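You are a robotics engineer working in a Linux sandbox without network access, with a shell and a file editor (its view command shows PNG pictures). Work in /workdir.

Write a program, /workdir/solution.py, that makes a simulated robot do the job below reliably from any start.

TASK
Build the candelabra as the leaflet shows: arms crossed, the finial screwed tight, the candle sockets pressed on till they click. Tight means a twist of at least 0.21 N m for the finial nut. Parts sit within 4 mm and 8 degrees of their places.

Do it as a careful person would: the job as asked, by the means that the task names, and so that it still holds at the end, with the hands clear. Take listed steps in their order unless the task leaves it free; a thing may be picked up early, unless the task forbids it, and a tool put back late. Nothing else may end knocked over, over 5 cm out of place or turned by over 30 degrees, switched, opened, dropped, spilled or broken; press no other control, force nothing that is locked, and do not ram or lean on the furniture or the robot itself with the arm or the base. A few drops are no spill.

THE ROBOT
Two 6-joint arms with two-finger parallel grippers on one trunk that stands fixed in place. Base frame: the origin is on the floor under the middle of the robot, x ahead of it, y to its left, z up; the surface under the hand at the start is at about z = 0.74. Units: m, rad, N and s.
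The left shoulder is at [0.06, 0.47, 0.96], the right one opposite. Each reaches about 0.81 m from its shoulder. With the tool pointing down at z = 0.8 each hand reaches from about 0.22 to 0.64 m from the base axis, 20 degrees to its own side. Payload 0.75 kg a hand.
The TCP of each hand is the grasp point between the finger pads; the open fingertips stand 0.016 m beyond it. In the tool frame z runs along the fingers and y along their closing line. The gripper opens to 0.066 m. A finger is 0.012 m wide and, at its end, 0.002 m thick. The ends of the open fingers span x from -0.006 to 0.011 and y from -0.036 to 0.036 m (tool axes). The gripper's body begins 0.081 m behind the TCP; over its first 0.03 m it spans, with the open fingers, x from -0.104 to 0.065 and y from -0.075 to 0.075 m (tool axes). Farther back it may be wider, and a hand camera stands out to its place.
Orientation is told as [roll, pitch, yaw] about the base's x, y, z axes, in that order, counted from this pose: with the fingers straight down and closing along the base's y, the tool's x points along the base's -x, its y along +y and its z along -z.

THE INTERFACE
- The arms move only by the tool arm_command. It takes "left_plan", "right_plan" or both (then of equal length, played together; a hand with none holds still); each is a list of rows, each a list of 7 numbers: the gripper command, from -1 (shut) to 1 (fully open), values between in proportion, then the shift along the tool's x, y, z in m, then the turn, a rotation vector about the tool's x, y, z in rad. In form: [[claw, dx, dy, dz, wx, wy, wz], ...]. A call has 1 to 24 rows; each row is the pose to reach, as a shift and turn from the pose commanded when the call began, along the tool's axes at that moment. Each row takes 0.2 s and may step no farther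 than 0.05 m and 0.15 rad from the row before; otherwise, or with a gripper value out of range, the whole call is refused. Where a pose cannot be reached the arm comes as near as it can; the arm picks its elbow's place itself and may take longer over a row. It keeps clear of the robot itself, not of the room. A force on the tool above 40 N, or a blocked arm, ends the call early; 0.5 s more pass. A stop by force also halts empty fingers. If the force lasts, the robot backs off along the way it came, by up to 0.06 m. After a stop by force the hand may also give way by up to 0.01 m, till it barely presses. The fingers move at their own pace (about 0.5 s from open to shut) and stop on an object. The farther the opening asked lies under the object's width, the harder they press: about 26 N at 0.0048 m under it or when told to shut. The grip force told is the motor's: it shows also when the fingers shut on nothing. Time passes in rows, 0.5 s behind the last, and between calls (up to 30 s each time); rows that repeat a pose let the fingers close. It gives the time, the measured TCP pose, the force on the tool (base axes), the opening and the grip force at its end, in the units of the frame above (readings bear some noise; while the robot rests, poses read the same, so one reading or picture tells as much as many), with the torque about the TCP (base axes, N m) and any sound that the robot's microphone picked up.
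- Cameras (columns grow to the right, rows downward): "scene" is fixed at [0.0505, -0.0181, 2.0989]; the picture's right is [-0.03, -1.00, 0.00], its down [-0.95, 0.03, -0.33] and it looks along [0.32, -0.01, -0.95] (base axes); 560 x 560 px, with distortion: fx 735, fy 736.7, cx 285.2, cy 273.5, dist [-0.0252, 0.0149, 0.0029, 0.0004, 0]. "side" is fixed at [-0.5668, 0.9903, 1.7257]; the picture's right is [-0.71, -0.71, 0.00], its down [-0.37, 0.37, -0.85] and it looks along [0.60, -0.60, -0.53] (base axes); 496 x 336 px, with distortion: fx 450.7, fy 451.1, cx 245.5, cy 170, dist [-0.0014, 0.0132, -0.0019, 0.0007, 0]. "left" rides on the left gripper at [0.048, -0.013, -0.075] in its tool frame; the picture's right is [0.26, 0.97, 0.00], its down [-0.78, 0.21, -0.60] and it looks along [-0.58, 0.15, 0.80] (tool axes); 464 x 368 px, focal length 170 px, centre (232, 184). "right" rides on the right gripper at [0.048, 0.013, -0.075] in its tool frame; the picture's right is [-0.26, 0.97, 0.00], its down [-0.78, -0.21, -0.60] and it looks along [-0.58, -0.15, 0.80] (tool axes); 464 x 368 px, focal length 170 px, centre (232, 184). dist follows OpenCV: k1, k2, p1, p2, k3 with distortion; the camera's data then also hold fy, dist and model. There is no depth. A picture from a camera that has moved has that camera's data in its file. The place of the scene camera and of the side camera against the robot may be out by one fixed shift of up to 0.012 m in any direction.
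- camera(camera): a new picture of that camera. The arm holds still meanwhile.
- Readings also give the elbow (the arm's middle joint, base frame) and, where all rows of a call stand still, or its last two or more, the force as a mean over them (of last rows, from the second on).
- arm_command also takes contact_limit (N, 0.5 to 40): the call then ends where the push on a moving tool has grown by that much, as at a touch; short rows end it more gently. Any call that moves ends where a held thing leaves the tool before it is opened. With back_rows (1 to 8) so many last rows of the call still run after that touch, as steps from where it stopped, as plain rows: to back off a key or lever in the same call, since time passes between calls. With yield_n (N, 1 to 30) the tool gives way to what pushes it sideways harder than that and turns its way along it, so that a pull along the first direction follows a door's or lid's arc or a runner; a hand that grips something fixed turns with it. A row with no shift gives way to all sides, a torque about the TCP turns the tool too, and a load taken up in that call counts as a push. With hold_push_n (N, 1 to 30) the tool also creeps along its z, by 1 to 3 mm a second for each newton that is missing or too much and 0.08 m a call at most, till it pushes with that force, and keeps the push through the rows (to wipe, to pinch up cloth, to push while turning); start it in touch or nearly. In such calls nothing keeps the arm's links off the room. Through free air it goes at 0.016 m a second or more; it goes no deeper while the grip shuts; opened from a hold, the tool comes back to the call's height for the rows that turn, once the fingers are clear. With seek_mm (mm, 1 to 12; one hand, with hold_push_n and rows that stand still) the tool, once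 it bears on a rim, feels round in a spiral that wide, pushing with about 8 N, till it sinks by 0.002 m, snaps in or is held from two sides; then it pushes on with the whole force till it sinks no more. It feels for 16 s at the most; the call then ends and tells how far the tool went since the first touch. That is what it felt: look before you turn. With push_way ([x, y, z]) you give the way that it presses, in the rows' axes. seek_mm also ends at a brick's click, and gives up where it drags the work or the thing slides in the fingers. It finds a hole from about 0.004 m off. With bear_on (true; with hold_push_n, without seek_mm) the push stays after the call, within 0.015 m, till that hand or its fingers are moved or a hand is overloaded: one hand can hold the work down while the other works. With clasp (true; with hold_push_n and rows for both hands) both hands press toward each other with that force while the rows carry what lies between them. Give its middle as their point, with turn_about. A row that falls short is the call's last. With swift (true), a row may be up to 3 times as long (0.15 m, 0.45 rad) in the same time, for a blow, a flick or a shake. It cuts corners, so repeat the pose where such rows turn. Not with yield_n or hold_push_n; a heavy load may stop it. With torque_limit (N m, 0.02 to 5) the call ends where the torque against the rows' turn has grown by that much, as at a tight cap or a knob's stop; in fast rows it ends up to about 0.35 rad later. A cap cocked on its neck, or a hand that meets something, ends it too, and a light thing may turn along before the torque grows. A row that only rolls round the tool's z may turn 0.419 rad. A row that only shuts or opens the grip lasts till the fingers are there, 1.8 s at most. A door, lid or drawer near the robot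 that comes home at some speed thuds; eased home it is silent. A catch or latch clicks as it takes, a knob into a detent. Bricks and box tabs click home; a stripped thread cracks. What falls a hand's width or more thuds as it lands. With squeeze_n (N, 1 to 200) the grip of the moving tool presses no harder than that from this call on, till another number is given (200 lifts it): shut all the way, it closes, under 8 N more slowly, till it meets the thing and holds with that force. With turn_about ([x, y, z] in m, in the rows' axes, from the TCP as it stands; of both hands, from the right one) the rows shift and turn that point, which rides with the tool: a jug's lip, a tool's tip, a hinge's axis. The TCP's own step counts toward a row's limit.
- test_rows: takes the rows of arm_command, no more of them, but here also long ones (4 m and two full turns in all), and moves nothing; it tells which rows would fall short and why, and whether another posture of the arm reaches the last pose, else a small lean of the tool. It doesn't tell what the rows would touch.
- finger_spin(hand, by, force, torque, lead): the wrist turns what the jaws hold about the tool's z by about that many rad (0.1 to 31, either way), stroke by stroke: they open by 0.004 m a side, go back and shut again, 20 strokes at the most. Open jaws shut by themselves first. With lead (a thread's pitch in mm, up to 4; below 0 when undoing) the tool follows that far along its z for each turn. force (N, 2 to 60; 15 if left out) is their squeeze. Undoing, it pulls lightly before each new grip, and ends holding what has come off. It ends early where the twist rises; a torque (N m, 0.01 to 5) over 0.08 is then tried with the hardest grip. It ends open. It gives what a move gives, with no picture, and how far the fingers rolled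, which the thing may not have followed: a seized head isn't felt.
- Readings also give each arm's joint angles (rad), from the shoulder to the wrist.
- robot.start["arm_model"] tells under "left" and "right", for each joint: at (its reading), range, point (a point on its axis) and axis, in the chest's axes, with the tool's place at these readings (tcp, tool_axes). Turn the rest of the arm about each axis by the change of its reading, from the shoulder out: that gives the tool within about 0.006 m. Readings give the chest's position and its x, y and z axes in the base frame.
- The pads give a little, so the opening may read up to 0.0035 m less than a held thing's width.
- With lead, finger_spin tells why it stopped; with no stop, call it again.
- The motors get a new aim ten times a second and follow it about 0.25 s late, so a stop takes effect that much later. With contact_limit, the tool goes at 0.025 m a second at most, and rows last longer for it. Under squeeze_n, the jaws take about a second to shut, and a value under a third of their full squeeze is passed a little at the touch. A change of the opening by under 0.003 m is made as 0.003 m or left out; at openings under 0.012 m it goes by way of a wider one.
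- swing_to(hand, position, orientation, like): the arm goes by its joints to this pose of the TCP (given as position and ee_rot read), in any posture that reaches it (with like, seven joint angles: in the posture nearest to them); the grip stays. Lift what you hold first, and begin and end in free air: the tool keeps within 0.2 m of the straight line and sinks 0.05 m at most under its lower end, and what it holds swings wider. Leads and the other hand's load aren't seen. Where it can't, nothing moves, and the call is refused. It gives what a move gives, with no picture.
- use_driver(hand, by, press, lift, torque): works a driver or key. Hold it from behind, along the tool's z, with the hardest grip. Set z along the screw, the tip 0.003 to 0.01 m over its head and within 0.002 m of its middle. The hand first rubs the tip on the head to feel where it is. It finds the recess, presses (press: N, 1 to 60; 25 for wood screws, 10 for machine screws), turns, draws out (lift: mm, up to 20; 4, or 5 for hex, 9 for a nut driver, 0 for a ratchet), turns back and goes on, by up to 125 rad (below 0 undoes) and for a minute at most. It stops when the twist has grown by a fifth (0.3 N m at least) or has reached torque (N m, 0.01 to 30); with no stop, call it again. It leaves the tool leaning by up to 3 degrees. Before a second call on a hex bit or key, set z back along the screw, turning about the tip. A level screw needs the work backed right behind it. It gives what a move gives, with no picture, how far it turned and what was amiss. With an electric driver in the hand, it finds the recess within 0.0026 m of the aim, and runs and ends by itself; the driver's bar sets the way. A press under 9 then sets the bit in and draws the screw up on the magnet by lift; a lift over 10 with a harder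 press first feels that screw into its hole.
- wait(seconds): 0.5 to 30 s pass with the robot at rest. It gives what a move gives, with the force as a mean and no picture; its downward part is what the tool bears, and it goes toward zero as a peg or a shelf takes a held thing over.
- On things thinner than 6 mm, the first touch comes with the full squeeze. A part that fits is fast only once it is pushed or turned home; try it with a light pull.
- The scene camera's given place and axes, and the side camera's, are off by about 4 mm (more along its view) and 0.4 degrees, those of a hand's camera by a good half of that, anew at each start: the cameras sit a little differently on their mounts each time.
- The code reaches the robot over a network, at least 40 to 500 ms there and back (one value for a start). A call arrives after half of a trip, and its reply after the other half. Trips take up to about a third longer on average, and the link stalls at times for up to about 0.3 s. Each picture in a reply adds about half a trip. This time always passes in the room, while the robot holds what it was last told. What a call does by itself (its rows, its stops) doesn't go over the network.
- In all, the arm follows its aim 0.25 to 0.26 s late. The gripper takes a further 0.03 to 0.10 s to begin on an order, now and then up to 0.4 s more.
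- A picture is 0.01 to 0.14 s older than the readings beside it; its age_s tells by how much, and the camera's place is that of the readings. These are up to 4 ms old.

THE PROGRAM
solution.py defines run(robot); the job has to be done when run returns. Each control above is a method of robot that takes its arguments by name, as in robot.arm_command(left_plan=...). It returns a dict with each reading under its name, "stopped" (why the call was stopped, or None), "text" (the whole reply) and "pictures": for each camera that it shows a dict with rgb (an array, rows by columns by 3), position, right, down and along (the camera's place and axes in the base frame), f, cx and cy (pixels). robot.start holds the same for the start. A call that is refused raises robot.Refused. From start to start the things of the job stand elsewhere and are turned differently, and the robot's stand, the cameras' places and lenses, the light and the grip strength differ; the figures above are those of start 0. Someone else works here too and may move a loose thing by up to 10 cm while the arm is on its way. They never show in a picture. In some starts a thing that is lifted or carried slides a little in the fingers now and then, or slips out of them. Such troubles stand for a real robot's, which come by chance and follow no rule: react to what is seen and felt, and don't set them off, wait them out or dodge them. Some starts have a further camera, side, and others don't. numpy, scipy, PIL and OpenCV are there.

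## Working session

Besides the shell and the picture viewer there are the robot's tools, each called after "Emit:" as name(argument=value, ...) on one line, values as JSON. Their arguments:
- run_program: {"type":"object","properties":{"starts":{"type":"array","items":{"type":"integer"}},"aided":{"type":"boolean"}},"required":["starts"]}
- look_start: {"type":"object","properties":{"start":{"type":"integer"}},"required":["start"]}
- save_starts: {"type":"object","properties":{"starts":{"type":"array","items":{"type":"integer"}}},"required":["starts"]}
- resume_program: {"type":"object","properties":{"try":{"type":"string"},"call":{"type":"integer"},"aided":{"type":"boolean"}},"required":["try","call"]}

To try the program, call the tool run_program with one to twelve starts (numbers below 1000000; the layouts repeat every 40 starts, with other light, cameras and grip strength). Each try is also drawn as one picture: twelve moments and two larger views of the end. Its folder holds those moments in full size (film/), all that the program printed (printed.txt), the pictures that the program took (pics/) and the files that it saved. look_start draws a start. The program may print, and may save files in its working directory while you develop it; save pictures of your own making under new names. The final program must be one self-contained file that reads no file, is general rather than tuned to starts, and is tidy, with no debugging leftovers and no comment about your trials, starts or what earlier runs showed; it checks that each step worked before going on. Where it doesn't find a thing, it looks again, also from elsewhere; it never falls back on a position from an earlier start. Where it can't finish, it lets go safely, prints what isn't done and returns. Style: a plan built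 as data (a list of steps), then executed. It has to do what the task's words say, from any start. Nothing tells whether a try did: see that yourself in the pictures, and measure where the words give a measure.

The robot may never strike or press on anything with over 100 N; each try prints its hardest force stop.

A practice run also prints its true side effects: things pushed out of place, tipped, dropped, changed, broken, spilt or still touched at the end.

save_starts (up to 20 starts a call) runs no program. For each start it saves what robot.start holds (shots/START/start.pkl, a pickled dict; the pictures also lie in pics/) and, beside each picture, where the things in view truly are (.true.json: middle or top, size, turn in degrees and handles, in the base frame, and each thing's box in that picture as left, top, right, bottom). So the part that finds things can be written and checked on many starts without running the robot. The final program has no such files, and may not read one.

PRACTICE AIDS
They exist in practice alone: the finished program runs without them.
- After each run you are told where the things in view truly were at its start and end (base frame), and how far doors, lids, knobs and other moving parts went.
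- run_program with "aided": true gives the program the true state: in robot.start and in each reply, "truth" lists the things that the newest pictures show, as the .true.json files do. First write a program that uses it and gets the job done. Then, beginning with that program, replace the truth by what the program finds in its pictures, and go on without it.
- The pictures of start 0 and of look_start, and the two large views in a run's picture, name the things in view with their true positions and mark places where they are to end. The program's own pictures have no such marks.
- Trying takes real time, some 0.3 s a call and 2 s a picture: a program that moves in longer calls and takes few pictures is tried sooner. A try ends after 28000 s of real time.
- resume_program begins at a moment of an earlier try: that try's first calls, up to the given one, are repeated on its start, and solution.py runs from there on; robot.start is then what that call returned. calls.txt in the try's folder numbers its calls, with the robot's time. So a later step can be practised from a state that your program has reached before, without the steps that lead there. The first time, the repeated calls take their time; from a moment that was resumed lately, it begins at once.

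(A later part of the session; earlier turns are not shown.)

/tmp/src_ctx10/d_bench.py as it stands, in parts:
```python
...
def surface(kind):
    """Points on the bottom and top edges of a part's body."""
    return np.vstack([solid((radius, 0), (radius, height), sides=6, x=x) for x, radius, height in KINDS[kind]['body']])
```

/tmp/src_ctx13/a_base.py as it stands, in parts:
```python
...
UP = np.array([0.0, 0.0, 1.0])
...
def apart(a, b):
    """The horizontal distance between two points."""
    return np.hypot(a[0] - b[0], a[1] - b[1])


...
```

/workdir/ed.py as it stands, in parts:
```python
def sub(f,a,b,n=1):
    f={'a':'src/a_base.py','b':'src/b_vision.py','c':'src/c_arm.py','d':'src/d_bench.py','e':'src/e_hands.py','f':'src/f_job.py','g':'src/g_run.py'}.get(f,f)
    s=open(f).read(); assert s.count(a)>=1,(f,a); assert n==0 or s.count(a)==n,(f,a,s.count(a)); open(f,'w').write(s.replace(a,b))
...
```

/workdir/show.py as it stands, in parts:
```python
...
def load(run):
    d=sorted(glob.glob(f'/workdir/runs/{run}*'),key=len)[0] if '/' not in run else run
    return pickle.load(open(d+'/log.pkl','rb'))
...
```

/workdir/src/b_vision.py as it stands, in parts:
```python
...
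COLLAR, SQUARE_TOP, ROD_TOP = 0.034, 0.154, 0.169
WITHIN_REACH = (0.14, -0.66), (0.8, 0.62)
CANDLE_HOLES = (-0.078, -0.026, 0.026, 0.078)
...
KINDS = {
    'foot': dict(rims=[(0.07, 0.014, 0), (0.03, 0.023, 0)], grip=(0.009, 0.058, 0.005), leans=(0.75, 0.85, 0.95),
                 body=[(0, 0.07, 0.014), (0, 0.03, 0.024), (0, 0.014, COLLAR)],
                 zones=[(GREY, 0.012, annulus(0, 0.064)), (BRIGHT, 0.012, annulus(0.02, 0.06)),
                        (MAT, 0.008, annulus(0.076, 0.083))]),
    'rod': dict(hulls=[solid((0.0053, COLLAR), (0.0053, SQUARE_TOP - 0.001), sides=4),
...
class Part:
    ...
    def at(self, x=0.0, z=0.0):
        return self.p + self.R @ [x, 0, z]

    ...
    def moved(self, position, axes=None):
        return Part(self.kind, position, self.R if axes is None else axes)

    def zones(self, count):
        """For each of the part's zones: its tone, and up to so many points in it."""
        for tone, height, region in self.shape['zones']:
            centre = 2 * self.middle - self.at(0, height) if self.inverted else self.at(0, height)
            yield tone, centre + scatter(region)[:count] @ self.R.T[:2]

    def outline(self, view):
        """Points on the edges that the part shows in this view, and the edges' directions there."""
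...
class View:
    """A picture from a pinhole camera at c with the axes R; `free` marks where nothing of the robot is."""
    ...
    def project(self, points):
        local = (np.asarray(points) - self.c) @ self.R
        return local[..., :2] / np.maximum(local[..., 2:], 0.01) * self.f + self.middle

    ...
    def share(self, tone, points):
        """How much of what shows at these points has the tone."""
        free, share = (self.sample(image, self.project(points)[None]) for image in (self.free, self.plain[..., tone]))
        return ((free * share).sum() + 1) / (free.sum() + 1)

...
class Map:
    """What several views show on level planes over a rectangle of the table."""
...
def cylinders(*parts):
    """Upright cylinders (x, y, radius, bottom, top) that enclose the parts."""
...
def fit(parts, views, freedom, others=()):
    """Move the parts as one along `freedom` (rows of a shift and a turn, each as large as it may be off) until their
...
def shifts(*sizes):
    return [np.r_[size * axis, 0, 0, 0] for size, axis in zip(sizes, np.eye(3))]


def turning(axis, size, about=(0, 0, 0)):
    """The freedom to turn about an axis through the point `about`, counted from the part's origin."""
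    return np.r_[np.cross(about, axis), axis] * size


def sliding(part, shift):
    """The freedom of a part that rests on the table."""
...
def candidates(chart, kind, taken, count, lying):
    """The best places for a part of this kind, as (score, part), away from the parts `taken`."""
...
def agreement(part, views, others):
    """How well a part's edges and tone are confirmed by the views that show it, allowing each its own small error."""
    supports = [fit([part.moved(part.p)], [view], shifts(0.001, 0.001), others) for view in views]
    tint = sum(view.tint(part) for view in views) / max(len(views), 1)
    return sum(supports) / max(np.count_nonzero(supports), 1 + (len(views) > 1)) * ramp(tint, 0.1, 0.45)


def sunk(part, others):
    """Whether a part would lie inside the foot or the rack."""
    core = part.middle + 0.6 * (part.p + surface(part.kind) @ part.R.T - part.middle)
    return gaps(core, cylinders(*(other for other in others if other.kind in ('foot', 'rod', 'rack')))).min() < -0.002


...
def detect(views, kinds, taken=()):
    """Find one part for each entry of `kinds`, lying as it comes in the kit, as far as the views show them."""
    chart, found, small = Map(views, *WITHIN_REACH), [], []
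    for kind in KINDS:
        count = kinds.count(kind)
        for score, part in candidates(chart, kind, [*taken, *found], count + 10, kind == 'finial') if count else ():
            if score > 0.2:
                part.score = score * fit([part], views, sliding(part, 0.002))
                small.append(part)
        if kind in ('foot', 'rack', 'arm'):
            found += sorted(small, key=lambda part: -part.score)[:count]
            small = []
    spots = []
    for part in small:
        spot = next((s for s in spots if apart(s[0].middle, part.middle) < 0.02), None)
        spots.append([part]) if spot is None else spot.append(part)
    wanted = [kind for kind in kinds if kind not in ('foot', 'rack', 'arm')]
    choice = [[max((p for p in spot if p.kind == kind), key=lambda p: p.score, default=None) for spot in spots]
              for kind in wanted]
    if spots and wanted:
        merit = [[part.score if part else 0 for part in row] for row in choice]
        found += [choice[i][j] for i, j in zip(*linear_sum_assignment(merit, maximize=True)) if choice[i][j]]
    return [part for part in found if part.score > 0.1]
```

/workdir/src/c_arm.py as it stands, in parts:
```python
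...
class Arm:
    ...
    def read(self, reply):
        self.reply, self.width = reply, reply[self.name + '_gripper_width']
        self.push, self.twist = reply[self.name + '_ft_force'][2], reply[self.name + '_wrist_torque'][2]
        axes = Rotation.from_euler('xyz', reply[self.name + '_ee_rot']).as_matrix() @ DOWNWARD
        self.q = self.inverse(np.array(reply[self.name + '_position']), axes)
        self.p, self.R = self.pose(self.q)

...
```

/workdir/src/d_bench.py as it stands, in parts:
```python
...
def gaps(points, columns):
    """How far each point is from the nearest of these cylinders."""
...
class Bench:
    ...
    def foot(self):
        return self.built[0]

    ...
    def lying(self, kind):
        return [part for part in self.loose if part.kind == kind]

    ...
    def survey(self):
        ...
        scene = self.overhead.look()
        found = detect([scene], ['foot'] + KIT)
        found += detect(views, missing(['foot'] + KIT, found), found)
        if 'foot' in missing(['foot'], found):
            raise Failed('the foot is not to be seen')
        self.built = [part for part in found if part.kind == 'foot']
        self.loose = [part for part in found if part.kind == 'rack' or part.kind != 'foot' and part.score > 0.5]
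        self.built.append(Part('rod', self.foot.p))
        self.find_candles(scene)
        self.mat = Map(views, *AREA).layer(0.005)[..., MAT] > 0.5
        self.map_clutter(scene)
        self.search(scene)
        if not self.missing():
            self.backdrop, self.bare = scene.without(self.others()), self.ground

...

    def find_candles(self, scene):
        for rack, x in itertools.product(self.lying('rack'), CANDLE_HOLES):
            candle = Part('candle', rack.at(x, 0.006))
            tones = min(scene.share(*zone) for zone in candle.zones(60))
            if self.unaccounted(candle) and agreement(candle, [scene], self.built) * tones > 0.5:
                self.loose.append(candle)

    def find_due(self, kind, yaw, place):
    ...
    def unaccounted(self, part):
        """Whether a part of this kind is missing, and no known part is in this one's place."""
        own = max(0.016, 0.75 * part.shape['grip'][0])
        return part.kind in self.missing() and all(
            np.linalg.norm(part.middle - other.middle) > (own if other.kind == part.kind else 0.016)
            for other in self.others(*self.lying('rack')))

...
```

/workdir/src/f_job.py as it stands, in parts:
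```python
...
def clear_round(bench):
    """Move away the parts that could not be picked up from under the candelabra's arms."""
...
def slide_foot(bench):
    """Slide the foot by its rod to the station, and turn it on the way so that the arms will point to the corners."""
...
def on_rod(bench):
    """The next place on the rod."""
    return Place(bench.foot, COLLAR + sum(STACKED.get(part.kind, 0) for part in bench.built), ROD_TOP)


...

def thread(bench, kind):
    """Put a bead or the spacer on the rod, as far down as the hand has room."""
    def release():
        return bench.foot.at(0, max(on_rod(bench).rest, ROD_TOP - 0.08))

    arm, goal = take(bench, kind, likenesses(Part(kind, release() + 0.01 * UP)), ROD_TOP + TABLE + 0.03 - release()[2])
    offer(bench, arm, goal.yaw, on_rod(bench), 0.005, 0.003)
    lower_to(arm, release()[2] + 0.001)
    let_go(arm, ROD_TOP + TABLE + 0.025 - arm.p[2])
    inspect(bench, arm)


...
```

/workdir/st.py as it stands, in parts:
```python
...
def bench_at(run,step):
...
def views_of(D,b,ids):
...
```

View /workdir/v/m.png

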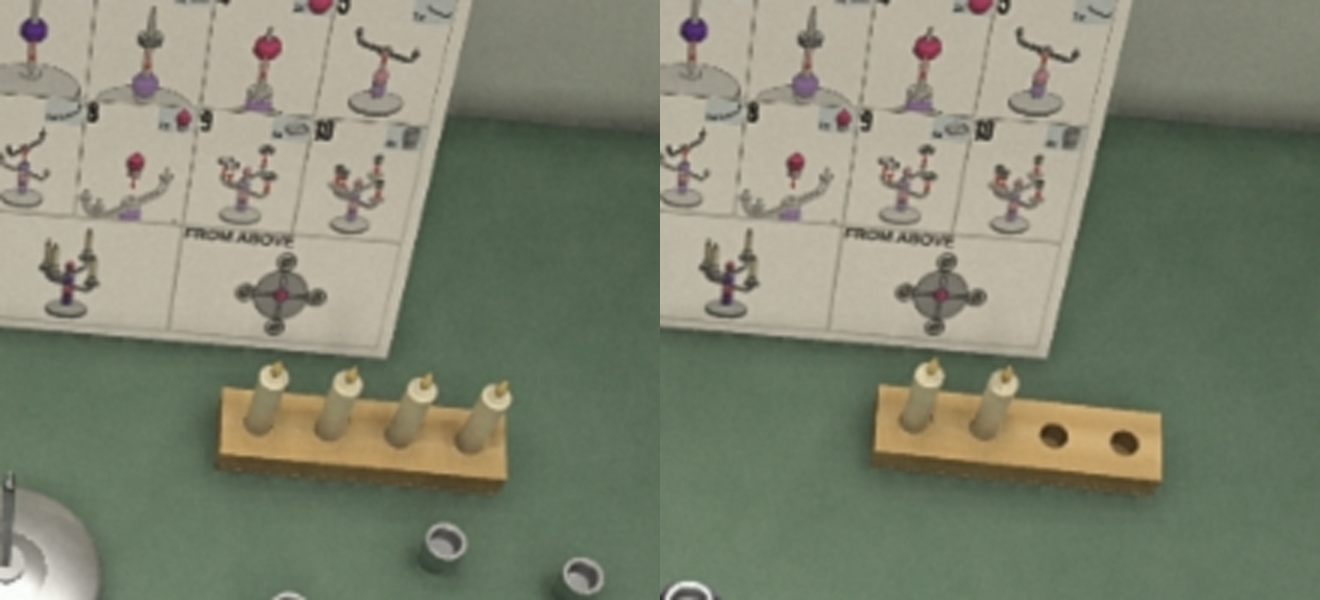

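```bash
cd /workdir; cat st.py; cat > t53.py <<'E'
exec(open('st.py').read())
import glob
ims=[]
for d in sorted(glob.glob('runs/069_*')+glob.glob('runs/07[01]_*')):
    D=pickle.load(open(d+'/log.pkl','rb'))
    v=[v for v in D['views'] if v['h']=='scene'][1]
    w=View(dict(v['pic'],rgb=v['rgb']));w.c,w.R=v['c'],v['R']
    rack,=detect([w],['rack'])
    T=np.array([t['top' if 'top' in t else 'middle'] for t in v['truth'] if t['name']=='taper candle']) if 0 else None
    out=[]
    for x in CANDLE_HOLES:
        c=Part('candle',rack.at(x,0.006));tones=min(w.share(*z) for z in c.zones(60));a=agreement(c,[w],[])
        c2=c.moved(c.p);fit([c2],[w],shifts(.004,.004));t2=min(w.share(*z) for z in c2.zones(60))
        out.append('%.2f>%.2f(%4.1f,%4.1f)'%(a*tones,agreement(c2,[w],[])*t2,*((c2.p-c.p)[:2]*1e3)))
    print(d[5:],'%.2f'%rack.score,*out)
    if rack.score<0.6:
        im=cv2.resize(v['rgb'][...,::-1],None,fx=4,fy=4,interpolation=cv2.INTER_CUBIC);im=cv2.resize(np.uint8(w.rgb[...,::-1]),None,fx=4,fy=4,interpolation=cv2.INTER_CUBIC)
        u=w.project(rack.outline(w)[0])
        for a in u: cv2.circle(im,tuple(np.int32((a+.5)*4-.5)),1,(0,0,255),-1)
        c=np.int32(u.mean(0)*4);ims.append(im[c[1]-130:c[1]+110,c[0]-250:c[0]+250])
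cv2.imwrite('v/m.png',np.hstack(ims[-3:]))
E
python t53.py
```

```text
# offline: bench=bench_at(run, step)
exec(open('/workdir/show.py').read().split("if __name__")[0])
def bench_at(run,step):
    D=load(run);S=D['states'][step];b=Bench(Fake(0))
    for a,(e,m,aim,rest,o,h,lag) in zip(b.arms,S['arms']):
        a.error,a.mount,a.aim,a.opening,a.held=e,m,a.rest if rest else aim,o,h and Part(*h);a.q=a.aim+a.lag.mean(axis=0);a.p,a.R=a.pose(a.q)
    b.overhead.error=S['overhead'][0]
    b.loose=[Part(*p) for p in S['loose']];b.built=[Part(*p) for p in S['built']];b.__dict__.update(S['rest'])
    b.clutter=[(np.float32(f),t) for f,t in S['maps'][0]];b.ground=np.float32(S['maps'][1])
    b.mat=np.unpackbits(S['mat'])[:b.ground.size].reshape(b.ground.shape)>0
    return b
def plot(b,name='v/m.png',extra=()):
    sc=3;im=np.zeros((*b.ground.shape,3),np.uint8);im[b.ground>0]=(90,140,90);im[b.clutter[0][0]<=0]=(0,140,200);im[b.clutter[1][0]<=0]=(0,0,200)
    im=cv2.resize(im[::-1,::-1],None,fx=2,fy=2,interpolation=cv2.INTER_NEAREST);H,W=im.shape[:2]
    for p in b.loose+b.built+list(extra):
        for x,y,r,_,_ in cylinders(p): cv2.circle(im,(int(W-(y-AREA[0][1])*1000),int(H-(x-AREA[0][0])*1000)),int(r*1000),(255,255,255),1)
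        if p in b.loose: cv2.putText(im,p.kind[:4],(int(W-(p.p[1]-AREA[0][1])*1000)+14,int(H-(p.p[0]-AREA[0][0])*1000)),0,.45,(0,255,255),1)
    cv2.imwrite(name,im)
def views_of(D,b,ids):
    out=[]
    for i in ids:
        v=D['views'][i]
        if v['h']=='scene':
            w=View(dict(v['pic'],rgb=v['rgb']));e=b.overhead.error;w.c,w.R=w.c+e[:3],turn(e[3:])@w.R
        else:
            a=b.arms[v['h']=='right'];w=View(dict(v['pic'],rgb=v['rgb']));w.c,w.R=a.camera(v['q']);p,R=a.pose(v['q'])
            w.hide_fingers([p+finger_points(v['width'],side,(0.016,-0.06))@R.T for side in(-1,1)])
        w.id=i;out.append(w)
    return out
069_start143 0.71 0.84>0.84(-0.1, 0.7) 0.78>0.76(-0.3, 0.8) 0.80>0.80(-0.5, 0.7) 0.81>0.82(-0.7, 0.7)
069_start145 0.61 0.90>0.89(-0.6, 0.5) 0.85>0.84(-0.2, 0.1) 0.89>0.89( 0.2, 0.1) 0.84>0.83( 0.2, 0.8)
069_start148 0.92 0.82>0.81( 0.1, 0.7) 0.74>0.74(-0.3, 1.0) 0.76>0.75(-0.5, 0.9) 0.83>0.82(-0.5, 0.6)
069_start149 0.63 0.81>0.79(-0.3, 1.4) 0.79>0.77(-0.5, 1.1) 0.79>0.77(-0.9, 1.3) 0.82>0.82(-1.1, 1.0)
069_start150 0.91 0.69>0.71(-0.6, 0.1) 0.75>0.76(-0.5, 0.5) 0.79>0.76(-0.4, 0.4) 0.73>0.73(-0.5, 0.3)
069_start151 0.77 0.81>0.81(-0.6, 1.2) 0.81>0.80(-0.1, 0.8) 0.79>0.80(-0.4, 0.9) 0.79>0.79(-0.3, 0.7)
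069_start152 0.59 0.77>0.78(-0.7, 1.5) 0.78>0.78(-0.9, 1.3) 0.78>0.79(-1.0, 1.3) 0.78>0.80(-1.3, 1.3)
069_start153 0.84 0.82>0.82(-0.5, 1.5) 0.81>0.82(-0.6, 1.4) 0.82>0.82(-0.6, 1.3) 0.76>0.77(-0.6, 1.2)
069_start154 0.68 0.80>0.78(-0.8, 1.2) 0.76>0.76(-0.8, 1.0) 0.74>0.72(-0.7, 0.9) 0.78>0.76(-0.9, 0.7)
069_start208 0.74 0.82>0.82(-0.8, 0.8) 0.78>0.79(-0.6, 0.7) 0.83>0.85(-0.4, 0.6) 0.81>0.77(-0.5, 0.5)
070_start155 0.66 0.81>0.80(-0.9, 1.3) 0.82>0.80(-0.9, 1.4) 0.80>0.83(-1.0, 1.6) 0.83>0.84(-1.0, 1.4)
070_start156 0.84 0.78>0.77(-0.3, 0.7) 0.74>0.75(-0.4, 0.7) 0.76>0.76(-0.5, 0.7) 0.77>0.78(-0.6, 0.7)
070_start157 0.94 0.83>0.82( 0.3, 0.9) 0.84>0.81( 0.1, 0.2) 0.66>0.68(-0.2,-0.0) 0.87>0.82(-0.5,-0.3)
070_start158 0.63 0.79>0.82(-0.7, 1.8) 0.80>0.81(-1.0, 1.5) 0.80>0.84(-1.0, 1.4) 0.78>0.78(-1.2, 1.0)
070_start159 0.93 0.84>0.83( 0.0, 0.1) 0.93>0.88( 0.5,-1.0) 0.96>0.87( 0.5, 1.1) 0.85>0.85( 0.2,-0.3)
070_start160 0.70 0.81>0.82(-0.5, 1.1) 0.83>0.86(-0.5, 1.2) 0.82>0.82(-0.6, 1.0) 0.80>0.79(-0.7, 1.0)
070_start161 0.62 0.84>0.84(-0.5, 1.6) 0.79>0.78(-0.8, 1.8) 0.81>0.81(-0.8, 1.4) 0.82>0.83(-0.9, 1.5)
070_start162 0.67 0.84>0.83( 0.6, 0.6) 0.71>0.71( 0.3, 0.1) 0.80>0.79( 0.0, 0.7) 0.77>0.78(-0.2, 0.5)
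070_start163 0.82 0.85>0.85(-0.7, 0.6) 0.83>0.83(-0.9, 0.8) 0.82>0.82(-0.8, 1.0) 0.78>0.78(-1.0, 0.8)
070_start164 0.82 0.60>0.58(-0.9, 0.2) 0.65>0.62(-1.0, 0.4) 0.68>0.65(-0.8, 0.5) 0.69>0.67(-0.9, 0.1)
070_start165 0.86 0.79>0.80(-0.6, 0.3) 0.82>0.82(-0.6, 0.4) 0.77>0.77(-0.7, 0.5) 0.78>0.78(-0.6, 0.1)
070_start166 0.87 0.79>0.81(-1.1, 0.7) 0.79>0.80(-0.8, 0.6) 0.81>0.81(-1.2, 0.8) 0.81>0.80(-1.0, 0.5)
071_start157 0.94 0.83>0.82( 0.3, 1.0) 0.83>0.79( 0.1, 0.4) 0.67>0.68(-0.3, 0.2) 0.85>0.81(-0.6,-0.0)
071_start159 0.93 0.83>0.82( 0.1, 0.4) 0.92>0.87( 0.5,-0.8) 0.96>0.90( 0.6, 1.2) 0.86>0.84( 0.2,-0.3)
071_start160 0.67 0.81>0.81(-0.5, 0.9) 0.84>0.85(-0.5, 1.2) 0.82>0.82(-0.6, 1.0) 0.80>0.81(-0.8, 1.2)
071_start167 0.90 0.76>0.77( 0.0, 0.7) 0.77>0.78( 0.2, 0.8) 0.77>0.76(-0.3, 0.7) 0.79>0.79(-0.3, 0.7)
071_start168 0.79 0.89>0.90(-0.2, 1.2) 0.82>0.82(-0.4, 1.3) 0.85>0.84(-0.4, 1.0) 0.85>0.83(-0.3, 0.8)
071_start169 0.57 0.80>0.81(-1.0, 1.7) 0.77>0.79(-1.0, 1.7) 0.82>0.79(-0.8, 1.4) 0.80>0.80(-0.8, 1.4)
071_start170 0.90 0.72>0.73( 0.1, 0.4) 0.75>0.73(-0.1, 0.4) 0.83>0.83(-0.0, 0.5) 0.77>0.78( 0.3, 0.5)
071_start171 0.50 0.86>0.84(-0.4, 0.8) 0.81>0.81(-0.3, 0.7) 0.81>0.81(-0.4, 1.2) 0.81>0.80(-0.3, 1.4)
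071_start172 0.85 0.82>0.82( 0.2, 0.6) 0.77>0.78(-0.1, 0.7) 0.83>0.84(-0.4, 0.5) 0.75>0.77(-0.2, 0.8)
071_start173 0.22 0.72>0.73(-0.3, 1.0) 0.63>0.71( 3.6, 1.0) 0.25>0.69( 7.4, 1.2) 0.31>0.52( 1.4, 3.7)
```

View /workdir/v/m.png

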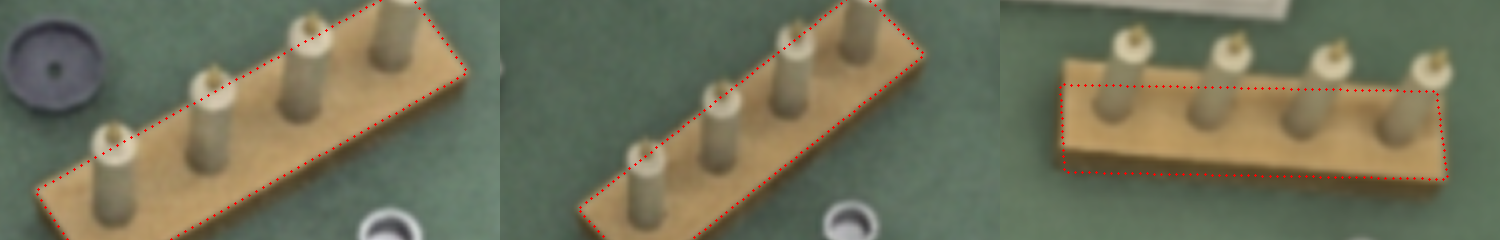

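```bash
cd /workdir; for r in 061_start17 063_start44 067_start201; do echo $r; grep -A12 "candelabra is not where" runs/$r/printed_full.txt | grep "candelabra is\|find_foot\|scan \[" | cut -c1-100 | head -5; done; cat > t54.py <<'E'
exec(open('st.py').read())
import glob
BOX=np.array([(x,y,z) for x in(-.105,.105) for y in(-.0275,.0275) for z in(0,.025)])
for d in sorted(glob.glob('runs/069_*')+glob.glob('runs/07[01]_*')):
    D=pickle.load(open(d+'/log.pkl','rb'))
    v=[v for v in D['views'] if v['h']=='scene'][1]
    w=View(dict(v['pic'],rgb=v['rgb']));w.c,w.R=v['c'],v['R']
    chart=Map([w],*WITHIN_REACH);(s,r0),=candidates(chart,'rack',[],1,False);out=[]
    for hull,rs in((0,(.002,)),(0,(.005,.002)),(1,(.005,.002))):
        KINDS['rack'].pop('hulls',None)
        if hull: KINDS['rack']['hulls']=[BOX]
        r=r0.moved(r0.p)
        for k in rs: sup=fit([r],[w],shifts(k,k)+[turning(UP,12*k)])
        out.append('%.2f %5.1f %5.1f %4.1f |'%(sup,*((r.p-r0.p)[:2]*1e3),np.degrees(r.yaw-r0.yaw)))
    print(d[5:],'%.2f'%s,*out)
E
python t54.py | awk 'NR%3==0 || /173|171|169/'
```

```text
061_start17
[846 1427s] Could not put on drip ring 1: the candelabra is not where it was.
[854 1441s]    fit 407 find_foot foot sup 0.60 d [-5.8 -0.7  0. ] [0. 0. 0.]
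[955 1663s]   scan [('foot', 323, 19, 0.74), ('rack', 503, -251, 0.49), ('sock', 414, -432, 0.83), (
[1101 1946s] Could not put on drip ring 1: the candelabra is not where it was.
[1118 1970s]    fit 464 find_foot foot sup 0.46 d [-6.5  0.1  0. ] [0. 0. 0.]
063_start44
[178 366s] Could not thread the first purple bead: the candelabra is not where it was.
[195 395s]    fit 92 find_foot foot sup 0.12 d [1.4 1.6 0. ] [0. 0. 0.]
[195 395s]   scan [('foot', 334, -51, 0.58), ('rack', 440, -173, 0.63), ('arm', 295, 208, 0.92), ('a
067_start201
[2048 5370s] Could not put on drip ring 3: the candelabra is not where it was.
[2063 5392s]    fit 717 find_foot foot sup 0.42 d [5.6 0.3 0. ] [0. 0. 0.]
069_start148 0.94 0.98   0.1  -0.0  1.3 | 0.98   0.1  -0.0  1.4 | 0.92   0.5  -0.5  1.4 |
069_start151 0.87 0.88   1.4  -0.1  0.2 | 0.88   1.5  -0.1  0.3 | 0.72   2.2  -0.5  0.4 |
069_start154 0.74 0.92   1.9  -1.0  0.4 | 0.93   2.1  -1.1  0.5 | 0.94   2.6  -1.2  0.5 |
070_start156 0.92 0.92   1.2   0.5  0.3 | 0.92   1.3   0.5  0.4 | 0.93   1.8   0.6  0.5 |
070_start159 0.93 1.00  -0.6  -0.2  1.3 | 1.00  -0.6  -0.2  1.4 | 1.00  -0.6  -0.2  1.4 |
070_start162 0.69 0.97  -0.4  -1.0  2.0 | 0.97  -0.4  -1.1  2.2 | 0.96  -0.7  -1.4  2.3 |
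070_start165 0.90 0.96   1.8  -0.8 -0.5 | 0.96   1.9  -0.9 -0.6 | 0.86   2.2  -1.1 -0.5 |
071_start159 0.93 1.00   0.5   0.5  1.2 | 1.00   0.5   0.6  1.3 | 1.00   0.5   0.6  1.3 |
071_start168 0.80 0.99  -0.4  -0.2  0.1 | 0.99  -0.4  -0.2  0.1 | 0.98  -0.0  -0.4  0.1 |
071_start169 0.67 0.85   2.6  -0.8 -1.3 | 0.88   2.7  -0.8 -1.5 | 0.89   3.0  -1.2 -1.3 |
071_start171 0.62 0.81   1.8   0.4 -0.9 | 0.83   2.0   0.5 -1.0 | 0.83   2.6  -0.3 -0.9 |
071_start173 0.50 0.44   1.1  -0.9  1.7 | 0.86   8.6  -1.1 -2.9 | 0.82   8.7  -1.5 -2.7 |
```

```bash
cd /workdir; python - <<'E'
from ed import *
sub('b','''            if score > 0.2:
                part.score = score * fit([part], views, sliding(part, 0.002))
''','''            if score > 0.2:
                if kind == 'rack':
                    fit([part], views, sliding(part, 0.005))
                part.score = score * fit([part], views, sliding(part, 0.002))
''')
sub('b','''    """Whether a part would lie inside the foot or the rack."""
    core = part.middle + 0.6 * (part.p + surface(part.kind) @ part.R.T - part.middle)
    return gaps(core, cylinders(*(other for other in others if other.kind in ('foot', 'rod', 'rack')))).min() < -0.002
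''','''    """Whether a part would lie inside one of the others that fill their cylinders."""
    core = part.middle + 0.6 * (part.p + surface(part.kind) @ part.R.T - part.middle)
    massive = [other for other in others if other.upright and other.kind not in ('arm', 'ring', 'socket')]
    return gaps(core, cylinders(*massive)).min() < -0.002
''')
sub('d','''    def find_candles(self, scene):
        for rack, x in itertools.product(self.lying('rack'), CANDLE_HOLES):
            candle = Part('candle', rack.at(x, 0.006))
            tones = min(scene.share(*zone) for zone in candle.zones(60))
            if self.unaccounted(candle) and agreement(candle, [scene], self.built) * tones > 0.5:
                self.loose.append(candle)
''','''    def find_candles(self, views):
        """Find the candles that stand in the rack."""
        for rack, x, view in itertools.product(self.lying('rack'), CANDLE_HOLES, views):
            candle = Part('candle', rack.at(x, 0.006))
            fit([candle], [view], shifts(0.003, 0.003), self.built)
            tones = min(view.share(*zone) for zone in candle.zones(60))
            if self.unaccounted(candle) and agreement(candle, [view], self.built) * tones > 0.5:
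                self.loose.append(candle)
''')
s=open('src/d_bench.py').read().replace('self.find_candles(scene)','self.find_candles([scene])');open('src/d_bench.py','w').write(s)
sub('f','''def thread(bench, kind):
    """Put a bead or the spacer on the rod, as far down as the hand has room."""
    def release():
        return bench.foot.at(0, max(on_rod(bench).rest, ROD_TOP - 0.08))

''','''def keep_station(bench):
    """Bring the foot back if it has been moved while its rod was still bare."""
    if on_rod(bench).rest == COLLAR and apart(bench.foot.p, bench.reserved[0]) > 0.02:
        slide_foot(bench)
        clear_round(bench)


def thread(bench, kind):
    """Put a bead or the spacer on the rod, as far down as the hand has room."""
    def release():
        return bench.foot.at(0, max(on_rod(bench).rest, ROD_TOP - 0.08))

    keep_station(bench)
''')
E
./mk.py dev; cat > t55.py <<'E'
exec(open('st.py').read())
import glob
pos=[];neg=[];hp=[];hn=[]
for d in sorted(glob.glob('runs/06[789]_*')+glob.glob('runs/07[01]_*')):
    D=pickle.load(open(d+'/log.pkl','rb'))
    if 1 not in D['states']: continue
    b=bench_at(d,1);n1=D['states'][1]['n']
    if not b.lying('rack'): continue
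    rack=None
    for i,v in enumerate(D['views']):
        if v['h']=='scene' and i>0 or v['by'] in('pick_up','look_at') and v['n']>=D['states'].get(23,{'n':1e9})['n']:
            w,=views_of(D,b,[i])
            if v['h']=='scene':
                r=detect([w],['rack'])
                if not r: continue
                rack=r[0]
            T=np.array([t['middle'] if 'middle' in t else t['position'] for t in v['truth'] if t['name']=='taper candle']).reshape(-1,3)
            built=[Part(*p) for p in max((s for s in D['states'].values() if s['n']<=v['n']),key=lambda s:s['n'])['built']]
            for x in CANDLE_HOLES:
                c=Part('candle',rack.at(x,0.006));there=any(np.linalg.norm(t-c.middle-[0,0,.01])<.02 for t in T)
                fit([c],[w],shifts(.003,.003),built);s=agreement(c,[w],built)*min(w.share(*z) for z in c.zones(60))
                ((pos,neg) if v['h']=='scene' else (hp,hn))[0 if there else 1].append((round(float(s),2),d[5:],v['n']))
for l,name in((pos,'pos'),(hp,'hand pos')): print(name,len(l),sorted(l)[:5],np.percentile([a[0] for a in l],[10,30,50,90]))
for l,name in((neg,'neg'),(hn,'hand neg')): print(name,len(l),sorted(l)[-6:])
E
python - <<'E'
import pickle
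D=pickle.load(open('/workdir/runs/071_start173/log.pkl','rb'));print(D['views'][0]['truth'][0])
E
timeout 550 python t55.py
```

```text
{'name': 'candelabra foot', 'centre': [0.487, -0.018, 0.824], 'size': [0.14, 0.14, 0.169], 'yaw': -1.0, 'tilt': 0, 'foot_top_z': [0.74, 0.909]}Traceback (most recent call last):
  File "/workdir/t55.py", line 17, in <module>
    T=np.array([t['middle'] if 'middle' in t else t['position'] for t in v['truth'] if t['name']=='taper candle']).reshape(-1,3)
                                                  ~^^^^^^^^^^^^
KeyError: 'position'
```

```bash
cd /workdir && ls && cat t55.py && wc -l src/*.py
```

```text
an1.py
an2.py
an3.py
an4.py
an5.py
an6.py
an7.py
dev
ed.py
exp1.py
fitk.py
kin.py
lay.py
lg.py
lk.py
mf.py
mi.py
mk.py
mos.py
mv.py
off.py
pics
rect.py
runs
sc.py
sfm.py
shots
show.py
solution.py
src
st.py
start0
stats.py
t.py
t1.py
t10.py
t11.py
t12.py
t13.py
t14.py
t15.py
t16.py
t17.py
t18.py
t19.py
t2.py
t20.py
t21.py
t22.py
t23.py
t24.py
t25.py
t26.py
t27.py
t28.py
t29.py
t3.py
t30.py
t31.py
t32.py
t33.py
t34.py
t35.py
t36.py
t37.py
t38.py
t39.py
t4.py
t40.py
t41.py
t42.py
t43.py
t44.py
t45.py
t46.py
t47.py
t48.py
t49.py
t5.py
t50.py
t51.py
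t52.py
t53.py
t54.py
t55.py
t6.py
t7.py
t8.py
t9.py
t_cal.py
t_det.py
t_e.py
t_f.py
t_plan.py
t_rim.py
t_rim2.py
truecam.py
v
exec(open('st.py').read())
import glob
pos=[];neg=[];hp=[];hn=[]
for d in sorted(glob.glob('runs/06[789]_*')+glob.glob('runs/07[01]_*')):
    D=pickle.load(open(d+'/log.pkl','rb'))
    if 1 not in D['states']: continue
    b=bench_at(d,1);n1=D['states'][1]['n']
    if not b.lying('rack'): continue
    rack=None
    for i,v in enumerate(D['views']):
        if v['h']=='scene' and i>0 or v['by'] in('pick_up','look_at') and v['n']>=D['states'].get(23,{'n':1e9})['n']:
            w,=views_of(D,b,[i])
            if v['h']=='scene':
                r=detect([w],['rack'])
                if not r: continue
                rack=r[0]
            T=np.array([t['middle'] if 'middle' in t else t['position'] for t in v['truth'] if t['name']=='taper candle']).reshape(-1,3)
            built=[Part(*p) for p in max((s for s in D['states'].values() if s['n']<=v['n']),key=lambda s:s['n'])['built']]
            for x in CANDLE_HOLES:
                c=Part('candle',rack.at(x,0.006));there=any(np.linalg.norm(t-c.middle-[0,0,.01])<.02 for t in T)
                fit([c],[w],shifts(.003,.003),built);s=agreement(c,[w],built)*min(w.share(*z) for z in c.zones(60))
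                ((pos,neg) if v['h']=='scene' else (hp,hn))[0 if there else 1].append((round(float(s),2),d[5:],v['n']))
for l,name in((pos,'pos'),(hp,'hand pos')): print(name,len(l),sorted(l)[:5],np.percentile([a[0] for a in l],[10,30,50,90]))
for l,name in((neg,'neg'),(hn,'hand neg')): print(name,len(l),sorted(l)[-6:])
    70 src/a_base.py
   579 src/b_vision.py
   317 src/c_arm.py
   521 src/d_bench.py
   267 src/e_hands.py
   429 src/f_job.py
    75 src/g_run.py
  2258 total
```

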